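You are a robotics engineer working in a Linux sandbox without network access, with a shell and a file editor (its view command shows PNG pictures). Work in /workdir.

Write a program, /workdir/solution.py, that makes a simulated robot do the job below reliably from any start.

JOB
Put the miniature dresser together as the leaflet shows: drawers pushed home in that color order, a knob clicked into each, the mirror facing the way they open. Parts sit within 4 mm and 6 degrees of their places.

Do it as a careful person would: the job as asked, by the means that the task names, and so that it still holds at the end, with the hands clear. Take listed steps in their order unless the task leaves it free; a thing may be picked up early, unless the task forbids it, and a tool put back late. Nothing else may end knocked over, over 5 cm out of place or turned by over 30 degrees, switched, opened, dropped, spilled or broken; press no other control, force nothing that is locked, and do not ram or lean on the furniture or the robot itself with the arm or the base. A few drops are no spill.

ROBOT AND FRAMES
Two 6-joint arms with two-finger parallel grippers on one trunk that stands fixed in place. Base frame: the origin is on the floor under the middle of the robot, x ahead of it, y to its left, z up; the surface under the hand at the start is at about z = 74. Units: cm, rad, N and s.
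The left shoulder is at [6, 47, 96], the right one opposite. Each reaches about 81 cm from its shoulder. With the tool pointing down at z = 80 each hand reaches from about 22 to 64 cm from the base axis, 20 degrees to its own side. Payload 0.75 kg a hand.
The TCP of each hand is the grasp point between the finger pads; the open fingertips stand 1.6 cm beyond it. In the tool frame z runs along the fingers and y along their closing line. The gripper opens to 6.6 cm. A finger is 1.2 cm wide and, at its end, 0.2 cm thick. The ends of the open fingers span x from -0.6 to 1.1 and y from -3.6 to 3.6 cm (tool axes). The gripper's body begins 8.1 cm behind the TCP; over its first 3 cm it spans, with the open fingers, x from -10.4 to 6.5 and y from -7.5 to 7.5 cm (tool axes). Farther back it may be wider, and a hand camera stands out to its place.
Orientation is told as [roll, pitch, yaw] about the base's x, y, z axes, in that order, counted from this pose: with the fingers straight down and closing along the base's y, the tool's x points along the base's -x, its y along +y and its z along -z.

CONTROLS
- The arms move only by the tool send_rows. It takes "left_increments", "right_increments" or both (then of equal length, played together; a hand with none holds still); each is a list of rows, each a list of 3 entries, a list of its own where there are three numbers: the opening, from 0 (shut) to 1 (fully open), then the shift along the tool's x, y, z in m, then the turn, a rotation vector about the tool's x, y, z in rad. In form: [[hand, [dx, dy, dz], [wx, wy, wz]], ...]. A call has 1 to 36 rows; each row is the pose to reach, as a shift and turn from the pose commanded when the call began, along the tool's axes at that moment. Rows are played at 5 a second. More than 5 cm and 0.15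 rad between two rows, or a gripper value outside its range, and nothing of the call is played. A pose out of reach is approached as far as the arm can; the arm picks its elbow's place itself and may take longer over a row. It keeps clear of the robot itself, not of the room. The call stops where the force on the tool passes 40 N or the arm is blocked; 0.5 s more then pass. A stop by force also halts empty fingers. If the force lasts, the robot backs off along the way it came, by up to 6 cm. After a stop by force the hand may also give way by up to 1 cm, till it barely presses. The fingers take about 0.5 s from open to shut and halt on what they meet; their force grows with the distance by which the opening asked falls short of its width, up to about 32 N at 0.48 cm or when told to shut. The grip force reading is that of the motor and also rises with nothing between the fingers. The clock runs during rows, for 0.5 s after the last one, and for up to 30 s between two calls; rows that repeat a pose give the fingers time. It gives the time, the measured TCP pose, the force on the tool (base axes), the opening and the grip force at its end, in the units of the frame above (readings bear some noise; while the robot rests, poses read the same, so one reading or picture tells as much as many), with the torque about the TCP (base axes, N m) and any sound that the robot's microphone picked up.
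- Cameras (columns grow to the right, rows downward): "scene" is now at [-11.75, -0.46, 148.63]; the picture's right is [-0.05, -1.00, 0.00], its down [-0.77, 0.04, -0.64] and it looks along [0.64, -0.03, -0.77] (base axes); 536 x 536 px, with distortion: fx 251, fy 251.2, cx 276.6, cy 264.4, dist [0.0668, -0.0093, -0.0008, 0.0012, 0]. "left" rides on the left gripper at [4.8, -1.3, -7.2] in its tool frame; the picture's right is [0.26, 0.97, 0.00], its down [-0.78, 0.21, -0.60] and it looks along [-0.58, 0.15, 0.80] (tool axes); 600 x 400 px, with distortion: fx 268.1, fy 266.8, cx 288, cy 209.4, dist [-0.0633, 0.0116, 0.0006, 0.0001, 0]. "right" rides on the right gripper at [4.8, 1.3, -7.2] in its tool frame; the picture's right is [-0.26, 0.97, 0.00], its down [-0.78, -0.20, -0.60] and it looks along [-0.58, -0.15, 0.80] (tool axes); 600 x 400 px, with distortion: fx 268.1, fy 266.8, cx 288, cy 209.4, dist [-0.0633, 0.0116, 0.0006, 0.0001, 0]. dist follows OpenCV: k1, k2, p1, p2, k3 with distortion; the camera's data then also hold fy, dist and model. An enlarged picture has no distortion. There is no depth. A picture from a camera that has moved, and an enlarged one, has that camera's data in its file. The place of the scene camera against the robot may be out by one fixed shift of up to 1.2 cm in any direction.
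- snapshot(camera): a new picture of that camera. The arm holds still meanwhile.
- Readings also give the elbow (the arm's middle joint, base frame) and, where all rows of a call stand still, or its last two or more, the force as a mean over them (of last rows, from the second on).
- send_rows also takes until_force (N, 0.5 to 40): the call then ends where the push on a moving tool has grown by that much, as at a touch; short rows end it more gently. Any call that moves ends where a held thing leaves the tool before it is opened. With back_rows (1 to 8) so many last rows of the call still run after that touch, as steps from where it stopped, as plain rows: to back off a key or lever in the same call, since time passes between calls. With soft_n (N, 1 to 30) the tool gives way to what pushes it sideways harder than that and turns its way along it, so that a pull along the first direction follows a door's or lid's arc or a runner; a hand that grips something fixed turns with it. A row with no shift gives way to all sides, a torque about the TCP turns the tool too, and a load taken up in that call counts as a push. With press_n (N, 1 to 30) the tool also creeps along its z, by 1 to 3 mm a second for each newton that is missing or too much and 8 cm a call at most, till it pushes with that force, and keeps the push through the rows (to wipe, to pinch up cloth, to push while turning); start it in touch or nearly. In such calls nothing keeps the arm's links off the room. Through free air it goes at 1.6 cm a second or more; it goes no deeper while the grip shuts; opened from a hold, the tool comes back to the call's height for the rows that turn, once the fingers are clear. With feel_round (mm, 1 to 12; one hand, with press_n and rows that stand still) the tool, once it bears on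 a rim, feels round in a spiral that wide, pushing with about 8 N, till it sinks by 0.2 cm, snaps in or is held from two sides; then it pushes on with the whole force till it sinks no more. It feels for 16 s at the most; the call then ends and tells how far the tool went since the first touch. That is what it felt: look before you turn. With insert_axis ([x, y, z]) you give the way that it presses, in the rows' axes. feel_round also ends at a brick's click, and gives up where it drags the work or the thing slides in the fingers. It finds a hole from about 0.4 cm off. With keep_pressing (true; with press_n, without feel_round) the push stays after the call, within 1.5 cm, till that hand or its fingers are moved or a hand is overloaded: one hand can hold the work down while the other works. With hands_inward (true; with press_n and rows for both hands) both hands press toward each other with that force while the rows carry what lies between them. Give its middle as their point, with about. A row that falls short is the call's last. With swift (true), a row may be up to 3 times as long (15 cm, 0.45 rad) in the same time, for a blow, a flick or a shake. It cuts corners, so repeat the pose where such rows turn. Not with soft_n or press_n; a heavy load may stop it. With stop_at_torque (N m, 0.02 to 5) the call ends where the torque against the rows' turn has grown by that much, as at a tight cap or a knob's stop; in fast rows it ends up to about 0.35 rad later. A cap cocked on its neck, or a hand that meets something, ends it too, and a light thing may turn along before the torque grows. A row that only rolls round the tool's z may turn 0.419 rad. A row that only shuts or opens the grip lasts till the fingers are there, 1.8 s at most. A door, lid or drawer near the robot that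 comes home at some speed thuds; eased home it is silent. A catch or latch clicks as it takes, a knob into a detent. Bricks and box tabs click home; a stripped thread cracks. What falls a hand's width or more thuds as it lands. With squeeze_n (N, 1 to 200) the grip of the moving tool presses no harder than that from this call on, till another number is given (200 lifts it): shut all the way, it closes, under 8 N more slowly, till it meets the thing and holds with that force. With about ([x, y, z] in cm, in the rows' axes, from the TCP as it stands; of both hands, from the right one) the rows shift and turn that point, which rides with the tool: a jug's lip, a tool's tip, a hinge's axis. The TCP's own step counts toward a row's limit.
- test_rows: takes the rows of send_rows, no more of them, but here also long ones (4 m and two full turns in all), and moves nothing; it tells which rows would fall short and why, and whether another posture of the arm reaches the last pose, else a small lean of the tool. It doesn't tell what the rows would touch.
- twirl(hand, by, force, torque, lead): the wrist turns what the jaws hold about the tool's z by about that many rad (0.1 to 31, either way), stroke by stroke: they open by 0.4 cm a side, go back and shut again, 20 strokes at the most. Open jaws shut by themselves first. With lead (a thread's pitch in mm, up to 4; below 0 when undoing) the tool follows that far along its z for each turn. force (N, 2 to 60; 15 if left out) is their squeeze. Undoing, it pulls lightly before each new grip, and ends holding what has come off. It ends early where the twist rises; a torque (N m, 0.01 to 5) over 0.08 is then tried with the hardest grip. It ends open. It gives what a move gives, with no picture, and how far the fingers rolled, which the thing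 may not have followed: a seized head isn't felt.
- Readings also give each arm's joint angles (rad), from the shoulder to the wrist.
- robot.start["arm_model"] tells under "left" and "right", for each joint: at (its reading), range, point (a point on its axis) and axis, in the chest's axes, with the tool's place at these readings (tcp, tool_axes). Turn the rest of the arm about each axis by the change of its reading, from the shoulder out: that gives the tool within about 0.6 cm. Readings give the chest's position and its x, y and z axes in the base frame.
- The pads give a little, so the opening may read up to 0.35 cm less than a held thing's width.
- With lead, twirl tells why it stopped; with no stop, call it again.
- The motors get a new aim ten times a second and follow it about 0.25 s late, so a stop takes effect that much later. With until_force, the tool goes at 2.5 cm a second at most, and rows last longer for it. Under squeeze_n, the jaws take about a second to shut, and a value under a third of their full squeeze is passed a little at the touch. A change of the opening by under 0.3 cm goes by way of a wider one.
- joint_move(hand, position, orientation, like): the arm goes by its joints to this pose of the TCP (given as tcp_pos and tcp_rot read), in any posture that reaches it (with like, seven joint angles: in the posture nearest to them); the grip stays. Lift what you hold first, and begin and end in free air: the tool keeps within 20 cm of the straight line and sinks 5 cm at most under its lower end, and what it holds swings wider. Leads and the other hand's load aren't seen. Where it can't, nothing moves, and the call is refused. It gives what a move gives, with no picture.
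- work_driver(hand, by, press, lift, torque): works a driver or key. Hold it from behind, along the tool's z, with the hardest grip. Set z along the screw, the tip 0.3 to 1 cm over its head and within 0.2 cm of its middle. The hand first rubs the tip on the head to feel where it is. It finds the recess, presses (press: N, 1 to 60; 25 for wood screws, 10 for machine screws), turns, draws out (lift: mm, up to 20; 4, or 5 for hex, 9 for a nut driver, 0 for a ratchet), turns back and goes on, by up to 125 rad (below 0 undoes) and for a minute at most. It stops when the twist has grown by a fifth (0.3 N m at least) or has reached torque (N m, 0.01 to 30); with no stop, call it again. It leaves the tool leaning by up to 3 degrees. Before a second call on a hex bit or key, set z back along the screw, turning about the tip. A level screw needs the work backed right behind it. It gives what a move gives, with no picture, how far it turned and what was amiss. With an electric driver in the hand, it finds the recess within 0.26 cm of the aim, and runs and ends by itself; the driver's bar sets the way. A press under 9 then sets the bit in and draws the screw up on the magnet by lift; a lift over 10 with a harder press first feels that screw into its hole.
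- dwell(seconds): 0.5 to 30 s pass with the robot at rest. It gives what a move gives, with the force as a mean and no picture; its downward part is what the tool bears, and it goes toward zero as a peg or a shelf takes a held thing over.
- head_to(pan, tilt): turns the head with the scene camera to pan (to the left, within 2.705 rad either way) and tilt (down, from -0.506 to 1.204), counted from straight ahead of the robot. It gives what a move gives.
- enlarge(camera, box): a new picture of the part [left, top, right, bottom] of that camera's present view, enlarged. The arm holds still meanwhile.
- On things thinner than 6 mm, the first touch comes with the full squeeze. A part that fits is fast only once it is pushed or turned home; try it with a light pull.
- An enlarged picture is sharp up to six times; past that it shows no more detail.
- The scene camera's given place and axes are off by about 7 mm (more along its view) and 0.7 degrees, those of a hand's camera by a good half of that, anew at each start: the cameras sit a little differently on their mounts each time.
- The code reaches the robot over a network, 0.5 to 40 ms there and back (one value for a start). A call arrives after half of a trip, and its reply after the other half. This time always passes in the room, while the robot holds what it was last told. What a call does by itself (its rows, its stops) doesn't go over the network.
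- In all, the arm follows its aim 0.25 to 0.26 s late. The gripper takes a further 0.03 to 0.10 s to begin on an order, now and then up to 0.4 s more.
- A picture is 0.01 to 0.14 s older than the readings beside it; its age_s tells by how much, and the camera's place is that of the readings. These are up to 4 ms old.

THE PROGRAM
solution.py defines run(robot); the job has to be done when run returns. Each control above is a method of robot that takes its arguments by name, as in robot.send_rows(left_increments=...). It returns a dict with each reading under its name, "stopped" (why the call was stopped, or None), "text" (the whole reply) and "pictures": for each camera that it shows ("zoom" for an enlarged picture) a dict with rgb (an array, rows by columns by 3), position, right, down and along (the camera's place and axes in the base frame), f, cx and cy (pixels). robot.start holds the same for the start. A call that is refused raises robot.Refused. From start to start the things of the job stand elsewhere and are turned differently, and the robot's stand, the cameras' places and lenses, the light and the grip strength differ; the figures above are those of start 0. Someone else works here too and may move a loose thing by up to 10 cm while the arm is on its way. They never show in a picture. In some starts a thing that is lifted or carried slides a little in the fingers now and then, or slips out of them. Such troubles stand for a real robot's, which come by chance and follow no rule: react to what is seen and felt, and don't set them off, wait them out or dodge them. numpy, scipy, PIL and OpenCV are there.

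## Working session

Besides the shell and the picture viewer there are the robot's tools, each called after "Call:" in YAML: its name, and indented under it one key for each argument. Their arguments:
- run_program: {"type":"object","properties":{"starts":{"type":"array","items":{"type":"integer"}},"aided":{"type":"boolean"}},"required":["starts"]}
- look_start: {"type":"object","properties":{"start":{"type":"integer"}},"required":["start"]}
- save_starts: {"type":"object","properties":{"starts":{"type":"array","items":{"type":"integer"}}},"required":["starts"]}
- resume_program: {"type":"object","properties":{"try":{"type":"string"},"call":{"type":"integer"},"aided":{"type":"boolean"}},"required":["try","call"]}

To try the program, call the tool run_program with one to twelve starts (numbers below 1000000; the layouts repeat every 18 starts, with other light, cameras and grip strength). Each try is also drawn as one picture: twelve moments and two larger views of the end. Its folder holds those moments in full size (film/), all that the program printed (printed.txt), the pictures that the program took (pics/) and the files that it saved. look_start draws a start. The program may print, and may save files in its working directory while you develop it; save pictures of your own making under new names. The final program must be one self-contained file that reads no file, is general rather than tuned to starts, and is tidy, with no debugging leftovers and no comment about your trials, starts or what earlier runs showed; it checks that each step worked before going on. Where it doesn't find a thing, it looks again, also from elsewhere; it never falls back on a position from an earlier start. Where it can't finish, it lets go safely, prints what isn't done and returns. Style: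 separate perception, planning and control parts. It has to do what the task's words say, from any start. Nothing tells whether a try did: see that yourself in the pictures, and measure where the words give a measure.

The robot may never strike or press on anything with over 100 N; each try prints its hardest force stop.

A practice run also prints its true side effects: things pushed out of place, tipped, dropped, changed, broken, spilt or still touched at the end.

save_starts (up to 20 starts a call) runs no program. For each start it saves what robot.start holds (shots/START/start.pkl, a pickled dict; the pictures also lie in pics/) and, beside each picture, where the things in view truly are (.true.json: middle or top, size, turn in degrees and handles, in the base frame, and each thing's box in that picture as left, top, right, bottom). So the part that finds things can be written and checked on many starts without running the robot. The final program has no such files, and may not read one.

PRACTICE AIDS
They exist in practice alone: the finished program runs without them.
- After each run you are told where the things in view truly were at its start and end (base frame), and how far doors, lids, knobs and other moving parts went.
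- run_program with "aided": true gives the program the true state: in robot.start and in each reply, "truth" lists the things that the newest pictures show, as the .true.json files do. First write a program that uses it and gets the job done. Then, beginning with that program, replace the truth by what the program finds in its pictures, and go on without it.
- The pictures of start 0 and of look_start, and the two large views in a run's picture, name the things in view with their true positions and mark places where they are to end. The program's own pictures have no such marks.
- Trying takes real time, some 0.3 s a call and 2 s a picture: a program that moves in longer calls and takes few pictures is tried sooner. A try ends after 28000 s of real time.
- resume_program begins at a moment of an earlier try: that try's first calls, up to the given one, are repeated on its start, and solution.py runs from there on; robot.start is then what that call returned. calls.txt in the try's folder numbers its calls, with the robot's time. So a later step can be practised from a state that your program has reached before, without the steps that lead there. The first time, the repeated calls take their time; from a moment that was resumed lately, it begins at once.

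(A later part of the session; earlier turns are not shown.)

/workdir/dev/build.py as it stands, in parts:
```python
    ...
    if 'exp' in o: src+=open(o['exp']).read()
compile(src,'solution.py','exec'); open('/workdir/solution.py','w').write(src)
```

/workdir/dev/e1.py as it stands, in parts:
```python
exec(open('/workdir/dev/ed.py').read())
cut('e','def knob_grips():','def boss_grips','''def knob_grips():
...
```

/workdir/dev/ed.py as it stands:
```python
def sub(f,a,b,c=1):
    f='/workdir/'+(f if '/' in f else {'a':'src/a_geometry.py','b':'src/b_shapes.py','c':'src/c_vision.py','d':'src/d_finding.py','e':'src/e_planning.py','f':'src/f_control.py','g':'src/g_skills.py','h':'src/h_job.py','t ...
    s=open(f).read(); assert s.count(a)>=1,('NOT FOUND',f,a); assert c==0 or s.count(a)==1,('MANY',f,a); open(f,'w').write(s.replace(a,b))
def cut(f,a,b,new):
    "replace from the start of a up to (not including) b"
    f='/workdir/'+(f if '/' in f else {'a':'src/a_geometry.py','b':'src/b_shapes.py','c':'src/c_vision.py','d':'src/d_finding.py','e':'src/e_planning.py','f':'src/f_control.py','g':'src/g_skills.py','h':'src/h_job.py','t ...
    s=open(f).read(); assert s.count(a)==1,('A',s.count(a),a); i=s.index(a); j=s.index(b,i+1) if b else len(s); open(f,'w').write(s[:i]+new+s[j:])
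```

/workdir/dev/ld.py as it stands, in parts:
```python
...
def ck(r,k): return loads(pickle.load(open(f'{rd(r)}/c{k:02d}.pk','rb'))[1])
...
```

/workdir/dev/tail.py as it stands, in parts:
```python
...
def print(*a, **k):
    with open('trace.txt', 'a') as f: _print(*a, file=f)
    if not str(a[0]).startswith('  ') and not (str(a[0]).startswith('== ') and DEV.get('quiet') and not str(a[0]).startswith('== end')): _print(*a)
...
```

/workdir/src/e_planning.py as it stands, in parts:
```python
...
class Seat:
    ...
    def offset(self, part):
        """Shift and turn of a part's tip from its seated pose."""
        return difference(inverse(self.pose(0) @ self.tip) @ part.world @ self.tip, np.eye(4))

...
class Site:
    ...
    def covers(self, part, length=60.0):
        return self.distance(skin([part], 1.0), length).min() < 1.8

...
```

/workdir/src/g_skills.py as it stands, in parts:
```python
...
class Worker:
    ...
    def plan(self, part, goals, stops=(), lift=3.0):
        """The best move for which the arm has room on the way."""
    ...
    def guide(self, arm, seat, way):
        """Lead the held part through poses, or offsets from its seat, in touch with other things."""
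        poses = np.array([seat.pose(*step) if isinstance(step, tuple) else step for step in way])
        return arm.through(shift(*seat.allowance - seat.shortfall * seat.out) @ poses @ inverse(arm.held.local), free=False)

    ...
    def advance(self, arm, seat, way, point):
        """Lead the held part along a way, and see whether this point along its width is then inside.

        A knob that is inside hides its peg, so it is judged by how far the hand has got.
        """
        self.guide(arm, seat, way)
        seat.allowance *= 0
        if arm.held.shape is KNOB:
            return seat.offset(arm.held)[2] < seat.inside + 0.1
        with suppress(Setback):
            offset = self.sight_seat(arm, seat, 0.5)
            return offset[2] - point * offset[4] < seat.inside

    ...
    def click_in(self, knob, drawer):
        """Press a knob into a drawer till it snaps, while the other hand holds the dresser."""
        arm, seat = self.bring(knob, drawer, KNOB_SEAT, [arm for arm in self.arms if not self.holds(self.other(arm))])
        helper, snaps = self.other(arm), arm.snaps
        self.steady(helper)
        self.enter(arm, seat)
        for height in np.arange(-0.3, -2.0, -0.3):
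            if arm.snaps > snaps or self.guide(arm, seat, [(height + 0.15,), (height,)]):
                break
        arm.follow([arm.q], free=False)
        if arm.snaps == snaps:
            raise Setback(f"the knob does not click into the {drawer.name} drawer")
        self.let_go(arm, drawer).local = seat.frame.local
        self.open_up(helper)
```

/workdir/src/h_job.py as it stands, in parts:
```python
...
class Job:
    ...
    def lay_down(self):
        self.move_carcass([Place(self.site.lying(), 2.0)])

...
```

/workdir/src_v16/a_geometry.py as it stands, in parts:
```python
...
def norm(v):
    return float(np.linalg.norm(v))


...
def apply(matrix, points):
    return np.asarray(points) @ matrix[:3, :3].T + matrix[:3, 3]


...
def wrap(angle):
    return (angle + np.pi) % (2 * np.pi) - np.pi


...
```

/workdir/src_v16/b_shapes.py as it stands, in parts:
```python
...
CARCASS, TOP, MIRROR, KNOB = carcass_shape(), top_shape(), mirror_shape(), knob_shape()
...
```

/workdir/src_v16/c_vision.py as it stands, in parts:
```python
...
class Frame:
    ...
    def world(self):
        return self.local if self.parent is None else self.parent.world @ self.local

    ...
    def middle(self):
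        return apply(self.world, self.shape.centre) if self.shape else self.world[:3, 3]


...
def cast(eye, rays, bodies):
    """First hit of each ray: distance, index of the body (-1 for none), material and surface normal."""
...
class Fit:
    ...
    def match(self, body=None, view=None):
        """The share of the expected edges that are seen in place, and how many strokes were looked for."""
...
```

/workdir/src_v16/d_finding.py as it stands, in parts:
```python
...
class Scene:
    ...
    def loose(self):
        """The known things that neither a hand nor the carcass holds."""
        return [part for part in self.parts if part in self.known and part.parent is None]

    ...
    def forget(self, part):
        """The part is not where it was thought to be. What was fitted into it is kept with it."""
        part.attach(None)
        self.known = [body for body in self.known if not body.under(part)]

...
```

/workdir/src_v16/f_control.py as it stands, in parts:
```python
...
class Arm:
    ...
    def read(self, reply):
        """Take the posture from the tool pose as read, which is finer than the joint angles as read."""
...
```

```bash
cd /workdir && awk '/^== 5 stand/{p=1} /^== 10/{p=0} p' runs/033_start95/trace.txt | grep -v guide | cut -c1-190 | head -90
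```

```text
== 5 stand the carcass up  #225 t=403 real=792
   plan knob right last=True from [ 56. -12.  77.] along [ 0.5  -0.   -0.87] to [ 39. -31.  78.] along [-0.36  0.35 -0.87] cam [ 0.61 -0.61 -0.5 ] 12.7s
   #227 look r 0.89/145 hand 0.17 0.3 | knob q0.79 0.21 0.2  1.6s 
   #230 fingers (0,) -> 1.56
   #234 look r 0.89/508 0.92/587 hand 0.06 0.4 | knob q0.81 0.09 0.9 | holder q0.87 0.02 0.2  4.5s 
        seen [ 0.07  0.12  3.55  0.48  0.29 -0.58]
   #237 look r 0.85/449 0.91/575 hand 0.01 0.1 | knob q0.84 0.01 0.1 | holder q0.81 0.00 0.1  3.3s 
        seen [ 0.01  0.04  1.42  0.05 -0.06 -0.26]
   #242 fingers (3.0,) -> 3.03
   #247 survey missing [] moved [] 4.4s
   plan carcass left last=True from [32.  9. 82.] along [-0.28 -0.   -0.96] to [43.  8. 85.] along [ 0.97  0.   -0.26] cam [-0.26 -0.   -0.97] 0.3s
   #249 look l 0.76/355 hand 0.14 0.3 | carcass q0.82 0.12 0.2  1.6s 
   #252 fingers (0,) -> 0.87
   #253 STOP stopped in row 19 (left hand): the held thing left the tool; the commanded pose is now the measured one
   #253 TEXT heard: thud
stand the carcass up: the left arm stopped: stopped in row 19 (left hand): the held thing left the tool; the commanded pose is now the measured one
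== 5 stand the carcass up  #253 t=456 real=887 c50
   #254 fingers (3.0,) -> 3.00
   #261 found carcass [41.9  4.2 79. ] z[ 0.99  0.13 -0.02] x[ 0.13 -0.99  0.  ]
   #261 survey missing [] moved [] 10.3s
   plan carcass left last=True from [41. 10. 82.] along [-0.16 -0.02 -0.99] to [43.  8. 85.] along [ 0.99  0.   -0.14] cam [-0.14 -0.   -0.99] 0.8s
   #263 look l 0.80/376 hand 0.08 0.2 | carcass q0.87 0.06 0.0  1.5s 
   #266 fingers (0,) -> 0.87
   #267 STOP stopped in row 17 (left hand): the held thing left the tool; the commanded pose is now the measured one
stand the carcass up: the left arm stopped: stopped in row 17 (left hand): the held thing left the tool; the commanded pose is now the measured one
== 5 stand the carcass up  #267 t=481 real=929 c51
   #268 fingers (3.0,) -> 3.00
   #275 found carcass [45.2  5.6 79. ] z[ 0.97  0.25 -0.02] x[ 0.25 -0.97  0.  ]
   #275 survey missing [] moved [] 9.5s
   plan carcass left last=True from [43. 11. 82.] along [-0.27 -0.07 -0.96] to [43.  8. 85.] along [ 0.97  0.   -0.26] cam [-0.26 -0.   -0.97] 1.3s
   #277 look l 0.81/339 hand 0.10 0.3 | carcass q0.88 0.19 0.2  1.5s 
   #280 fingers (0,) -> 0.87
   #283 look l 0.84/192 0.85/406 hand 0.10 0.5 | carcass q0.82 0.25 1.2  3.1s 
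   #286 look l 0.85/182 0.85/435 hand 0.05 0.1 | carcass q0.82 0.01 0.0  3.2s 
   #289 fingers (3.0,) -> 2.97
   #292 look l 0.88/260 0.84/466 hand 0.03 0.1 | carcass q0.82 0.08 0.2  4.0s 
   #297 front []
   #297 survey missing [] moved [] 5.4s
== 9 fit the top  #297 t=521 real=1007
   plan top right last=False from [ 50. -29.  77.] along [ 0. -0. -1.] to [ 48. -16.  78.] along [ 0.  0. -1.] cam [0. 1. 0.] 0.4s
   #299 look r 0.95/240 hand 0.04 0.2 | top q0.86 0.13 0.1  1.4s 
   #302 fingers (0,) -> 2.31
   #306 look r 0.84/211 0.88/812 hand 0.12 0.5 | top q0.80 0.01 0.3  3.2s 
   #308 fingers (4.2,) -> 4.20
   #310 look r 0.88/221 hand 0.11 0.3 | top q0.85 0.10 0.0  2.1s 
   #315 front []
   #315 survey missing [] moved [] 6.0s
   plan top right last=True from [ 48. -17.  78.] along [ 0.    0.77 -0.64] to [47.  1. 99.] along [ 0.    0.77 -0.64] cam [0.   0.64 0.77] 1.3s
   #317 look r 0.83/327 hand 0.06 0.1 | top q0.85 0.12 0.2  1.7s 
   #320 fingers (0,) -> 2.31
   #322 STOP stopped in row 7 (right hand): the held thing left the tool; the commanded pose is now the measured one
fit the top: the right arm stopped: stopped in row 7 (right hand): the held thing left the tool; the commanded pose is now the measured one
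== 9 fit the top  #322 t=555 real=1059 c52
   #324 fingers (4.2,) -> 4.17
   #330 found top [ 49.2 -16.1  76.8] z[-0. -0.  1.] x[-0.01 -1.   -0.  ]
   #331 front []
   #331 survey missing [] moved [] 9.0s
   plan top right last=True from [ 50. -17.  78.] along [ 0.01  0.5  -0.87] to [47.  1. 99.] along [ 0.    0.5  -0.87] cam [0.   0.87 0.5 ] 0.4s
   #333 look r 0.88/226 hand 0.07 0.1 | top q0.86 0.03 0.1  1.9s 
   #336 fingers (0,) -> 2.31
   #340 look r 0.87/206 0.88/375 hand 0.14 0.1 | top q0.87 0.07 0.1 | carcass q0.85 0.04 0.1  4.6s 
        seen [-0.32 -0.14  2.62  0.01 -0.24  0.28]
   #343 look r 0.88/219 0.89/388 hand 0.02 0.1 | top q0.89 0.01 0.2 | carcass q0.85 0.03 0.1  3.9s 
        seen [-0.    0.    1.47 -0.13 -0.25  0.14]
   #347 look r 0.91/211 0.87/408 hand 0.05 0.1 | top q0.90 0.00 0.1 | carcass q0.84 0.03 0.2  4.7s 
        seen [-0.   -0.06  0.12 -0.04  0.09  0.37]
   #351 look r 0.91/210 0.87/408 hand 0.02 0.1 | top q0.90 0.02 0.4 | carcass q0.84 0.02 0.2  3.7s 
        seen [-0.02  0.02  0.12 -0.04 -0.02 -0.03]
   #352 fingers (4.2,) -> 4.20
   #358 front []
   #358 survey missing [] moved [] 6.0s
```

```bash
cd /workdir && cat > dev/t130.py <<'E'
import glob,re,numpy as np
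np.set_printoptions(precision=2,suppress=True,linewidth=200)
R=[]
for d in sorted(glob.glob('runs/03[2-3]_*')):
    step=None; G=[]; 
    L=open(d+'/trace.txt').read().split('\n')
    for i,l in enumerate(L):
        if l.startswith('=='): step=l; G=[]; continue
        if not step or "knob" not in step: continue
        m=re.match(r'\s+#(\d+) guide \[([^\]]*)\]',l)
        if m:
            v=np.array(m[2].split(),float)
            if G and 0.72<G[-1][2]<1.25 and v[2]<G[-1][2]-0.1:
                nxt=[]; res='?'
                for l2 in L[i+1:i+14]:
                    if 'snap' in l2: res='snap'; break
                    if l2.startswith('fit'): res='FAIL'; break
                    m2=re.match(r'\s+#(\d+) guide \[([^\]]*)\]',l2)
                    if m2:
                        w=np.array(m2[2].split(),float); nxt.append(w[:3])
                        if w[2]>1.5: res='retry'; break
                    if 'fingers' in l2: res='done'; break
                R.append((v[2],np.hypot(*v[:2]),res,d[5:],len(nxt),nxt[0] if nxt else None))
            G.append(v)
R.sort(key=lambda r:r[0])
import collections
print(len(R),collections.Counter(r[2] for r in R))
for r in R:
    if r[0]>0.25 or r[1]>0.22: print('%.2f %.2f'%r[:2],*r[2:])
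E
python dev/t130.py; grep -n "PEG" src/b_shapes.py | head -3
```

```text
103 Counter({'snap': 82, 'retry': 19, 'FAIL': 2})
0.21 0.23 snap 032_start75 1 [0.15 0.13 0.02]
0.36 0.20 snap 033_start88 1 [ 0.1   0.1  -0.19]
0.39 0.12 snap 033_start91 1 [ 0.09  0.06 -0.17]
0.42 0.28 snap 033_start86 2 [ 0.04  0.07 -0.13]
0.44 0.14 snap 033_start86 0 None
0.46 0.16 snap 033_start93 2 [ 0.01  0.02 -0.15]
0.49 0.28 FAIL 033_start88 6 [0.44 0.11 0.48]
0.49 0.19 FAIL 033_start93 6 [0.48 0.15 0.46]
0.52 0.17 retry 032_start75 1 [-0.16  0.17  2.43]
0.55 0.34 retry 032_start56 1 [-0.2   0.3   2.56]
0.55 0.24 retry 032_start64 1 [0.29 0.11 2.52]
0.55 0.31 retry 033_start95 1 [ 0.47 -0.18  2.51]
0.56 0.31 retry 032_start76 1 [0.13 0.27 2.6 ]
0.57 0.29 retry 033_start85 1 [-0.04  0.38  2.45]
0.58 0.26 retry 032_start81 1 [ 0.24 -0.09  2.55]
0.59 0.33 retry 032_start79 1 [-0.25  0.09  2.38]
0.60 0.19 retry 032_start49 1 [0.09 0.06 2.51]
0.60 0.35 retry 032_start71 1 [-0.38 -0.03  2.57]
0.63 0.12 retry 032_start75 1 [-0.09  0.22  2.57]
0.63 0.24 retry 032_start81 1 [ 0.21 -0.    2.58]
0.63 0.09 retry 033_start88 1 [ 0.19 -0.14  2.51]
0.64 0.14 retry 033_start89 1 [-0.04  0.09  2.53]
0.65 0.35 retry 033_start94 1 [0.25 0.37 2.75]
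0.66 0.33 retry 032_start75 1 [-0.29  0.25  2.58]
0.75 0.40 retry 032_start49 1 [0.14 0.29 2.81]
0.75 0.48 retry 033_start88 1 [0.54 0.01 2.66]
0.80 0.50 retry 032_start76 1 [-0.64 -0.16  2.8 ]
0.86 0.04 snap 033_start90 2 [-0.05 -0.11  0.03]
102:PEG, TAB = 0.79, 1.2
155:    return Shape("knob", lathe([(-PEG, 0.195), (0.1 - PEG, 0.297), (0, 0.297)], STEEL, count=12)
```

```bash
cd /workdir && cat > /tmp/e2.py <<'E'
exec(open('/workdir/dev/ed.py').read())
sub('g','seat.offset(arm.held)[2] < seat.inside + 0.1','seat.offset(arm.held)[2] < seat.inside + 0.05')
sub('g','''            if arm.snaps > snaps or self.guide(arm, seat, [(height + 0.15,), (height,)]):
''','''            skids = norm(seat.offset(knob)[:2]) > 0.42
            if arm.snaps > snaps or skids or self.guide(arm, seat, [(height + 0.15,), (height,)]):
''')
E
python /tmp/e2.py; (OMP_NUM_THREADS=1 python dev/dry.py 12 15 11 4 0 6 16 > /tmp/d1.txt 2>&1 &) ; grep -E "^==|^fit|^lay|^stand|FAIL|STOP|plan|found|survey.*(missing \['|moved \[\()" runs/032_start78/trace.txt | cut -c1-170 | head -50; cat dev/t124.py
```

```text
== 0 get ready  #0 t=0 real=0
   #10 found green [32.  22.8 78.5] z[ 0.56  0.83 -0.  ] x[ 0.83 -0.56  0.  ]
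   #10 found teal [44.7 17.4 78.5] z[ 0.23  0.97 -0.  ] x[ 0.97 -0.23 -0.  ]
   #10 found blue [50.7 29.8 78.5] z[ 0.42  0.91 -0.  ] x[ 0.91 -0.42  0.  ]
   #10 found carcass [34.6  2.4 85.7] z[0. 0. 1.] x[-0.93 -0.38  0.  ]
   #10 found top [ 48.6 -36.4  75.2] z[-0.  0.  1.] x[-1.    0.09 -0.  ]
   #10 found holder [ 34.4 -34.2  74.6] z[-0.  0.  1.] x[ 1.   -0.01  0.  ]
   #10 found knob [ 28.8 -18.3  75.4] z[-0.  0.  1.] x[ 1. -0.  0.]
   #11 found knob [ 29.1 -29.7  75.4] z[-0.  0.  1.] x[ 1.   -0.01  0.  ]
   #12 found knob [ 27.1 -41.2  75.4] z[-0. -0.  1.] x[1.   0.01 0.  ]
   #13 found knob [ 54.6 -12.3  75.4] z[-0. -0.  1.] x[1.   0.01 0.  ]
   #13 found cream [49.7 -3.7 78.5] z[0.98 0.17 0.  ] x[ 0.17 -0.98  0.  ]
== 1 lay the carcass down  #35 t=67 real=136
   plan cream right last=False from [50. -4. 83.] along [ 0.25  0.31 -0.92] to [26. 14. 83.] along [ 0.3   0.26 -0.92] cam [-0.08  0.97  0.25] 5.0s
lay the carcass down: the cream has shifted in the fingers
== 1 lay the carcass down  #47 t=95 real=188 c50
   plan cream right last=False from [ 25. -42. 110.] along [-0.02 -0.02 -1.  ] to [48. -6. 82.] along [ 0.15  0.26 -0.95] cam [-0.03  0.96  0.26] 1.0s
   plan cream left last=False from [49. -0. 83.] along [ 0.   -0.71 -0.71] to [31. 17. 83.] along [-0.35 -0.61 -0.71] cam [ 0.35  0.61 -0.71] 26.7s
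   #74 STOP stopped in row 8 (left hand): the held thing left the tool; the commanded pose is now the measured one
lay the carcass down: the left arm stopped: stopped in row 8 (left hand): the held thing left the tool; the commanded pose is now the measured one
== 1 lay the carcass down  #74 t=162 real=306 c51
   #82 survey missing ['cream'] moved [] 19.4s
   plan carcass left last=True from [39.  7. 89.] along [ 0.33 -0.8  -0.5 ] to [35.  6. 82.] along [-0.51 -0.   -0.86] cam [-0.86 -0.    0.51] 0.3s
   #103 found cream [49.5  7.4 78.5] z[1.   0.04 0.  ] x[ 0.04 -1.   -0.  ]
== 2 fit shelf 1  #103 t=213 real=394
   plan shelf right last=True from [ 40. -19.  82.] along [-0.   -0.17 -0.98] to [29. -1. 82.] along [-0.02  0.17 -0.98] cam [0.   0.98 0.17] 0.1s
== 3 fit shelf 2  #135 t=273 real=491
   plan shelf right last=True from [ 46. -20.  82.] along [ 0.    0.34 -0.94] to [34. -0. 82.] along [-0.01  0.34 -0.94] cam [0.03 0.94 0.34] 0.3s
== 4 fit shelf 3  #167 t=323 real=570
   plan shelf right last=True from [ 52. -20.  82.] along [ 0.    0.34 -0.94] to [38. -0. 82.] along [-0.01  0.34 -0.94] cam [0.04 0.94 0.34] 0.1s
== 5 stand the carcass up  #199 t=374 real=652
   plan cream left last=True from [49.  8. 84.] along [ 0.02 -0.34 -0.94] to [29. 14. 84.] along [-0.34  0.   -0.94] cam [-0.94  0.    0.34] 1.9s
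   plan knob right last=True from [ 54. -12.  77.] along [ 0.64  0.   -0.77] to [ 37. -32.  78.] along [-0.23  0.6  -0.77] cam [ 0.28 -0.71 -0.64] 19.4s
   #218 look r FAIL hand 0.00 0.0 | knob q0.00 0.00 0.0  8.0s 
stand the carcass up: the knob is not where it was thought to be
== 5 stand the carcass up  #218 t=415 real=740 c52
   #225 found knob [54.9 -7.1 74.8] z[ 0.06  1.   -0.  ] x[-0.  0.  1.]
   plan carcass right last=True from [30. -5. 82.] along [-0.27  0.01 -0.96] to [42. -6. 85.] along [ 0.97  0.   -0.26] cam [0.26 0.   0.97] 1.9s
== 9 fit the top  #247 t=460 real=843
   plan top right last=True from [ 47. -37.  76.] along [ 0.64 -0.06 -0.77] to [47. -1. 99.] along [-0.01  0.64 -0.77] cam [-0.01  0.77  0.64] 2.2s
== 10 fit the cream drawer  #277 t=507 real=936
   plan cream left last=True from [29. 14. 82.] along [-0.17  0.1  -0.98] to [36.  0. 94.] along [ 0.98 -0.16 -0.09] cam [-0.16 -0.99  0.02] 21.2s
== 11 fit the green drawer  #315 t=584 real=1098
   plan green left last=True from [32. 22. 82.] along [-0.19  0.02 -0.98] to [36. -1. 90.] along [ 0.98  0.18 -0.09] cam [-0.18  0.98  0.02] 0.8s
== 12 fit the teal drawer  #360 t=662 real=1250
   plan teal left last=False from [44. 18. 82.] along [ 0.15 -0.13 -0.98] to [33. 26. 82.] along [-0.1   0.17 -0.98] cam [-0.86  0.48  0.17] 4.7s
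   plan teal left last=True from [36. 23. 79.] along [ 0.41  0.71 -0.57] to [39.  5. 86.] along [ 0.57  0.02 -0.82] cam [-0.82 -0.04 -0.57] 1.0s
== 13 fit the blue drawer  #423 t=777 real=1463
   plan blue left last=False from [51. 30. 82.] along [ 0.27 -0.24 -0.93] to [42. 23. 82.] along [ 0.09  0.34 -0.94] cam [ 0.03 -0.94 -0.34] 2.7s
   plan blue left last=True from [40. 18. 79.] along [ 0.71 -0.   -0.71] to [39.  4. 82.] along [ 0.71  0.05 -0.71] cam [-0.71 -0.05 -0.71] 1.2s
exec(open('/workdir/dev/kf.py').read().split("if __name__")[0])
Job.clear_site=lambda s:None; Job.fit_knob=lambda s,d:None
for seed in (12,56,64):
    job=case(seed); S=job.scene; W=job.worker; k=[k for k in S.knobs if k in S.known][0]
    print(k.middle, 'sill',S.sill.world[0,3])
    for drop in ([],[S.carcass]):
        P=MovePlanner(S,W.arms,k); P.others=[b for b in P.others if not any(b.under(d) for d in drop)]; c=P.taking_costs()
        for a in (0,1): print('  arm',a,[(round(float(c[a,i]),1),P.grips[i].width,P.grips[i].opening,P.grips[i].tool[:3,2].round(1)) for i in np.flatnonzero(np.isfinite(c[a]))][:6])
```

```bash
cd /workdir && python dev/build.py final && python - <<'E'
import ast,re,collections
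s=open('solution.py').read(); t=ast.parse(s)
names=collections.Counter(re.findall(r'[A-Za-z_]\w*',re.sub(r'""".*?"""','',s,flags=re.S)))
defs=[]
for n in ast.walk(t):
    if isinstance(n,(ast.FunctionDef,ast.ClassDef)): defs.append(n.name)
    if isinstance(n,(ast.Import,ast.ImportFrom)): defs+= [a.asname or a.name for a in n.names]
    if isinstance(n,ast.Name) and isinstance(n.ctx,ast.Store): defs.append(n.id)
    if isinstance(n,ast.Attribute) and isinstance(n.ctx,ast.Store): defs.append(n.attr)
    if isinstance(n,ast.arg): defs.append(n.arg)
c=collections.Counter(defs)
print([d for d in c if names[d]<=c[d] and not d.startswith('_')])
for f in ast.walk(t):
    if isinstance(f,ast.FunctionDef):
        st={n.id for n in ast.walk(f) if isinstance(n,ast.Name) and isinstance(n.ctx,ast.Store)}|{a.arg for a in f.args.args}
        ld={n.id for n in ast.walk(f) if isinstance(n,ast.Name) and isinstance(n.ctx,ast.Load)}
        u=st-ld-{'_','self','cls'}
        if u: print(f.name,u)
print(len(s.split('\n')),max(map(len,s.split('\n'))), sum(len(l)>140 for l in s.split('\n')))
print([l.strip() for l in s.split('\n') if '#' in l and not l.startswith('# ===')])
E
sed -n 1,60p src/a_geometry.py; sed -n '/^class Eyes/,$p' src/f_control.py
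```

```text
['wrap']
levels {'owner'}
2921 175 36
['# Geometry (centimetres and radians; poses are 4 x 4 matrices in the base frame)', '# Arm kinematics', '# Shapes of the parts', '# The carcass stands on its origin; x runs across it, y toward its back.', "# Where the parts belong: in the carcass's frame, and for a knob in its drawer's.", '# The holes and slots that a base has for parts of a shape, as poses in its frame.', '# The bench has its origin on its front edge, the window sill on the bench under its lip. Leaflets lean on it, left of the rack.', "# The hand, in the tool frame. A finger's sections are (z, lowest x, highest x, inner y, outer y).", '# Perception: fitting shapes to pictures', '# Perception: colours, and finding the parts', '# For each material: (log brightness, log red/green, log green/blue) from dark to bright, and the two spreads.', 'HOME = 0.25  # a part that is nearer to its seat than this counts as seated', '# Planning: free space, grips and moves', '# What the robot keeps off its forearm, and what it keeps off its chassis: balls (x, y, z, radius) in the tool frame.', '# Per shape: the direction out, the heights of the first touch and of letting go, and how far in it is surely inside.', '# Control: the arms and the cameras', '# Per joint (mrad): friction, friction per N m, sag per N m, offset.', '# Control: taking, carrying and fitting parts', '# ---- taking and setting down', '# ---- fitting parts together', '# The job']
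import copy
import itertools
import math
from contextlib import suppress
from functools import partial

import cv2
import numpy as np
from scipy.spatial import ConvexHull
from scipy.spatial.transform import Rotation

# ======================================================================================
# Geometry (centimetres and radians; poses are 4 x 4 matrices in the base frame)
# ======================================================================================

X, Y, Z = np.eye(3)
TABLE = 74.0


def unit(v):
    v = np.asarray(v, float)
    return v / (np.linalg.norm(v, axis=-1, keepdims=True) + 1e-12)


def norm(v):
    return float(np.linalg.norm(v))


def skew(v):
    return np.array([[0, -v[2], v[1]], [v[2], 0, -v[0]], [-v[1], v[0], 0]], float)


def turn(vector):
    """Rotation matrix of a rotation vector."""
    angle = norm(vector)
    if angle < 1e-12:
        return np.eye(3)
    k = skew(np.asarray(vector) / angle)
    return np.eye(3) + math.sin(angle) * k + (1 - math.cos(angle)) * k @ k


def turn_vector(matrix):
    return cv2.Rodrigues(np.ascontiguousarray(matrix[:3, :3], float))[0].ravel()


def pose(rotation=None, position=(0, 0, 0)):
    matrix = np.eye(4)
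    if rotation is not None:
        matrix[:3, :3] = rotation
    matrix[:3, 3] = position
    return matrix


def shift(x=0.0, y=0.0, z=0.0):
    return pose(None, (x, y, z))


def spin(axis, angle):
    return pose(turn(np.asarray(axis) * angle))

class Eyes:
    """Takes pictures, and brings the scene and the arms' calibration into line with them."""

    HEAD = (0.0, 0.9)
    FIELD = np.array([(x, y, TABLE) for x in (20, 62) for y in (-46, 46)] + [(56, 0, TABLE + 24), (15, 0, TABLE)], float)

    def __init__(self, robot, scene, arms):
        self.robot, self.scene, self.arms = robot, scene, arms
        self.robot_bodies = [body for arm in arms for body in arm.bodies]
        self.lenses, self.finger_views = dict(robot.start["pictures"]), {}
        self.camera = self.palette = None

    def scenery(self):
        return self.scene.known + self.robot_bodies

    def box(self, name, camera, points, margin):
        """The corners of these points' patch in a camera's plain picture."""
        lens, local = self.lenses[name], apply(inverse(camera.world), points)
        plane = local[:, :2] / np.maximum(local[:, 2:], 1)
        radial = np.minimum((plane ** 2).sum(1, keepdims=True), 1.5)
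        pixels = plane * (1 + lens["dist"][0] * radial + lens["dist"][1] * radial ** 2) * lens["f"] + (lens["cx"], lens["cy"])
        return pixels.min(0) - margin, pixels.max(0) + margin

    def enlarged(self, name, low, high, most=6.0):
        size = np.array(self.lenses[name]["rgb"].shape[1::-1])
        half = size / 2 * np.clip(((high - low) / size).max(), 1 / most, 1)
        middle = np.clip((low + high) / 2, half, size - half)
        return self.robot.enlarge(camera=name, box=[int(v) for v in np.rint(np.r_[middle - half, middle + half])])["pictures"]["zoom"]

    def face_bench(self):
        self.robot.head_to(pan=self.HEAD[0], tilt=self.HEAD[1])
        self.robot.dwell(seconds=0.6)
        self.camera = Frame(camera_pose(self.robot.snapshot(camera="scene")["pictures"]["scene"]))

    def panorama(self):
        low, high = self.box("scene", self.camera, self.FIELD, 4)
        side = high[1] - low[1]
        lefts = np.linspace(low[0], high[0] - side, math.ceil((high[0] - low[0]) / (0.96 * side)))
        view = View(stitch([self.enlarged("scene", np.array([left, low[1]]), np.array([left + side, high[1]])) for left in lefts]), self.camera)
        if self.palette is None:
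            spots = np.stack(np.meshgrid(np.arange(25, 50), np.arange(-35, 36), [TABLE]), -1).reshape(-1, 1, 3)
            self.palette = Palette.of_bench(view.sample(view.project(spots)[0])[:, 0])
        view.palette = self.palette
        return view

    def close_up(self, points):
        return View(self.enlarged("scene", *self.box("scene", self.camera, points, 5)), self.camera, self.palette)

    def hand_view(self, arm, points=None):
        if points is None:
            picture = self.robot.snapshot(camera=arm.side)["pictures"][arm.side]
        else:
            picture = self.enlarged(arm.side, *self.box(arm.side, arm.camera, points, 25), most=2.5)
        view = View(picture, arm.camera)
        grid = pixel_grid((8, 8), view.size - 8, 16).reshape(-1, 2)
        bench = (cast(arm.camera.world[:3, 3], view.rays(grid), self.scenery())[2] == BENCH) & (self.scene.room_at(view.on_level(grid, TABLE)) > 1.5)
        palette = Palette.of_bench(view.sample(grid[bench, None])[:, 0]) if bench.sum() > 60 else None
        view.palette = arm.palette_for(palette)
        return view

    def survey(self):
        """Look over the whole bench with the scene camera."""
        scene, view = self.scene, self.panorama()
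        if scene.rack in scene.known:
            scene.check(view, self.robot_bodies)
            scene.search(view, self.robot_bodies, self.close_up, unusual=True)
        elif scene.find_rack(view, self.robot_bodies):
            scene.search(view, self.robot_bodies, self.close_up)
            scene.adjust(view, self.robot_bodies)
            for rider in (scene.mirror, *scene.shelves):
                rider.attach(None)
        scene.map_bench(view, self.robot_bodies)
        if scene.carcass in scene.loose() and scene.carcass.world[2, 2] > 0.99 and any(map(scene.home, scene.bays)):
            scene.check_front(self.close_up(apply(scene.carcass.world, CARCASS.hull)), self.robot_bodies)

    def search_by_hand(self, arm):
        fit = self.look(arm)
        self.scene.search(fit.views[0] if fit else self.hand_view(arm), self.robot_bodies, partial(self.hand_view, arm), unusual=True)

    def find_fingers(self, arm):
        """Measure where the hand's camera sits from how it sees the open fingers before several backgrounds.

        Tells whether that is done: when the fit is borne out, or more pictures are not likely to help.
        """
        view = self.hand_view(arm)
        views = self.finger_views.setdefault(arm, [View(self.lenses[arm.side], arm.camera, view.palette)])
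        views.append(view)
        fingers, arm.camera.local = list(arm.fingers.values()), arm.mount
        freedom = Freedom(arm.camera, (0.35, 0.35, 0.5), 0.4, arm.camera.world, arm.camera.world[:3, 3])
        fit = Fit(views, fingers, [freedom], fingers).restart(16, (26, 12, 6))
        return min(fit.match(finger)[0] for finger in fingers) > 0.8 or len(views) > 3

    def marks(self, fit, freedoms):
        """For the hand and the first two free frames: below 0 where a fit is wrong, from 1 up where it is good.

        Colours that odd light may account for keep a fit from being good, but do not make it wrong.
        """
        edges, strokes = fit.match(view=fit.views[0])
        marks = np.full(3, np.inf)
        if strokes > 10:
            marks[0] = (edges - 0.55) / 0.15
        for k, freedom in enumerate(freedoms[:2], 1):
            poor, good = (0.5, 0.72) if freedom.node.shape.radius > 5 else (0.37, 0.58)
            bodies = self.scene.family(freedom.node)
            if (score := quality(fit, *bodies)) is not None:
                score = score if score > poor else min(quality(fit, *bodies, tolerance=3.0), poor + 0.01)
                marks[k] = (score - poor) / (good - poor)
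        return marks if np.isfinite(marks).any() else -marks

    def look(self, arm, freedoms=(), close=None, detail=None):
        """Fit the hand, and other free frames, to the hand's camera and perhaps to the scene camera's close-up.

        `close` and `detail` are the points that the scene camera and the hand's camera are to enlarge. A poor
        fit is tried again with wider freedoms. If none is borne out, nothing changes and the result is None.
        """
        views = [self.hand_view(arm, detail)] + ([self.close_up(close)] if close is not None else [])
        arm.model.loosen(0.25)
        trials = [(0, 1, None)] + [(0, 3, jump) for freedom in freedoms[:1] for jump in (None, *freedom.jumps)] + [(4, 2, None)]
        best, settled = (-np.inf, None, None, None), False
        for slack, spread, jump in trials:
            if jump is not None and settled:
                continue
            hand = Freedom(arm.hand, covariance=arm.model.covariance(arm.q, slack), pivot=arm.tool[:3, 3])
            loose = [freedom.widened(spread, None if k else jump) for k, freedom in enumerate(freedoms)]
            fit = Fit(views, self.scene.anchors(), [hand, *loose], self.scenery()).solve()
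            marks = self.marks(fit, freedoms)
            if marks.min() > 0:
                score = np.minimum(marks, 1.5)[np.isfinite(marks)].sum() - 0.2 * (spread > 1) - 0.2 * (slack > 0) - 0.15 * (jump is not None)
                best = max(best, (score, fit, fit.values, slack), key=lambda entry: entry[0])
            for freedom in (hand, *freedoms):
                freedom.set(np.zeros(6))
            settled |= marks.min() > 0 and marks[1] > 1
            if marks.min() > 1:
                break
        _, fit, values, slack = best
        if fit is not None:
            fit.set(values)
            root = fit.freedoms[0].root
            arm.model.loosen(slack)
            arm.model.observe(arm.q, arm.tool, root @ fit.covariance[:6, :6] @ root.T)
            arm.place_frames()
        return fit
```

```bash
cd /workdir && grep -n -B1 -A4 "def wrap" src/*.py; grep -n "owner" src/d_finding.py; grep -n "wrap(" src/*.py dev/tail.py | head; sleep 240; cat /tmp/d1.txt | cut -c1-220
```

```text
src/a_geometry.py-114-
src/a_geometry.py:115:def wrap(angle):
src/a_geometry.py-116-    return (angle + np.pi) % (2 * np.pi) - np.pi
src/a_geometry.py-117-
src/a_geometry.py-118-
src/a_geometry.py-119-# ======================================================================================
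123:    distance, owner, material, _ = cast(eye, rays, [body])
124:    whole = (owner == 0).sum()
125:    shown = np.flatnonzero((owner == 0) & view.inside(grid))
186:        distance, owner, material, normal = cast(eye, rays, self.scenery)
src/a_geometry.py:115:def wrap(angle):
The dresser is together.
12 site 26.0 2.0 blL knR caL[4.5,20.6]* caL[-1.4,10.4] shR shR shR caL[-1.5,10.0] toR* toR crLs grL teLw0.5 blL* blLw0.5 knR knR knR knR* knR miR rows 3042 57s
The dresser is together.
15 site 26.0 2.0 blL knR caL[4.5,20.6]* caL[-1.5,10.0] shR shR shR caL[-1.5,10.0] toR* toR crL grL teLp* teLw0.5 blL* blLw0.5 knR knR knR knR miR rows 3044 53s
The dresser is together.
11 site 26.0 2.0 caL[4.5,20.6]* caL[-1.5,10.0] shR shR shR knR caL[-1.4,10.5] toR* toR crL grL teLp* teLw-0.4 blL* blLw0.5 knR knR knR knR miR rows 2950 52s
The dresser is together.
4 site 21.0 2.0 crLp knR knR caL[4.5,20.5]* caL[-1.5,10.0] shR shR shR caL[-1.5,10.0] toR* toR crL grL teLw0.5 blRw0.5 knR knR knR knR miR rows 3064 62s
The dresser is together.
0 site 21.0 -1.0 caR[-1.5,14.7] shR shR shR caR[-1.4,10.5] toR* toR crL grL teL* teLw0.2 blL* blLw0.5 knR knR knR knR miR rows 2829 43s
```

```bash
cd /workdir && cat > /tmp/e3.py <<'E'
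exec(open('/workdir/dev/ed.py').read())
sub('a','''def wrap(angle):
    return (angle + np.pi) % (2 * np.pi) - np.pi


''','')
sub('d','distance, owner, material, normal = cast(eye, rays, self.scenery)','distance, _, material, normal = cast(eye, rays, self.scenery)')
E
python /tmp/e3.py; sed -n 183,196p src/d_finding.py; cat > dev/t131.py <<'E'
exec(open('/workdir/dev/ld.py').read())
for run in ('033_start84','033_start87'):
    job=ck(run,1); W=job.worker; S=job.scene
    for p in list(S.loose()):
        if p in S.drawers+S.knobs and job.site.covers(p) and p.middle[0]<46: S.forget(p)
    job.clear_site=lambda:None
    def fetch(part,goals,stops,lift):
        m=W.plan(part,goals,stops,lift); print(run,'edge',S.bench.world[0,3].round(1),'to',m.end[:3,3].round(1),m.last,'hull min x',apply(m.end,CARCASS.hull)[:,0].min().round(1),len(stops)); return m
    W.fetch=fetch; W.put=lambda m:None
    job.lay_down()
E
OMP_NUM_THREADS=1 python dev/t131.py; cat /tmp/d1.txt | tail -4 | cut -c1-200; rm -rf src_v17; cp -r src src_v17; python dev/build.py
```

```text
        """The heights that a shape seen at this pixel may rest on."""
        eye = self.view.camera.world[:3, 3]
        rays = self.view.rays(seed + pixel_grid((-1, -1), (2, 2), 1).reshape(-1, 2) * 0.4 * shape.radius * self.view.f / (eye[2] - TABLE))
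        distance, _, material, normal = cast(eye, rays, self.scenery)
        heights = np.round(eye[2] + rays[:, 2] * distance, 1)[(normal[:, 2] > 0.95) & ~np.isin(material, (ROBOT, UNKNOWN, BENCH))]
        return sorted({TABLE, *(height for height in heights if (np.abs(heights - height) < 0.2).sum() > 4)})

    def poses(self, shape, seed, stances):
        """Every resting pose that puts the shape's middle on this pixel, and its holes or slots near there."""
        for (up, period), level in itertools.product(stances, self.levels(shape, seed)):
            height = apply(resting(shape, up, 0, (0, 0), level), shape.centre)[2]
            spot = self.view.on_level(seed, height)[0]
            for yaw in range(0, max(period, 1), 15 if shape.radius > 3 else 30):
                yield resting(shape, up, math.radians(yaw), spot, level)
033_start84 edge 27.9 to [36.5  1.  74. ] False hull min x 29.8 28
033_start87 edge 27.9 to [36.5  2.  74. ] False hull min x 29.8 28
The dresser is together.
4 site 21.0 2.0 crLp knR knR caL[4.5,20.5]* caL[-1.5,10.0] shR shR shR caL[-1.5,10.0] toR* toR crL grL teLw0.5 blRw0.5 knR knR knR knR miR rows 3064 62s
The dresser is together.
0 site 21.0 -1.0 caR[-1.5,14.7] shR shR shR caR[-1.4,10.5] toR* toR crL grL teL* teLw0.2 blL* blLw0.5 knR knR knR knR miR rows 2829 43s
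```

```bash
cd /workdir && sleep 60; tail -4 /tmp/d1.txt | cut -c1-200; pgrep -af dry.py
```

```text
The dresser is together.
0 site 21.0 -1.0 caR[-1.5,14.7] shR shR shR caR[-1.4,10.5] toR* toR crL grL teL* teLw0.2 blL* blLw0.5 knR knR knR knR miR rows 2829 43s
The dresser is together.
6 site 21.0 -1.0 crRs* crL caL[-1.5,14.7] shR shR shR knR caR[-1.4,10.5] toR crL grL teL* teLw-0.4 blL* blLw0.5 knR knR knR knR miR rows 3019 58s
```

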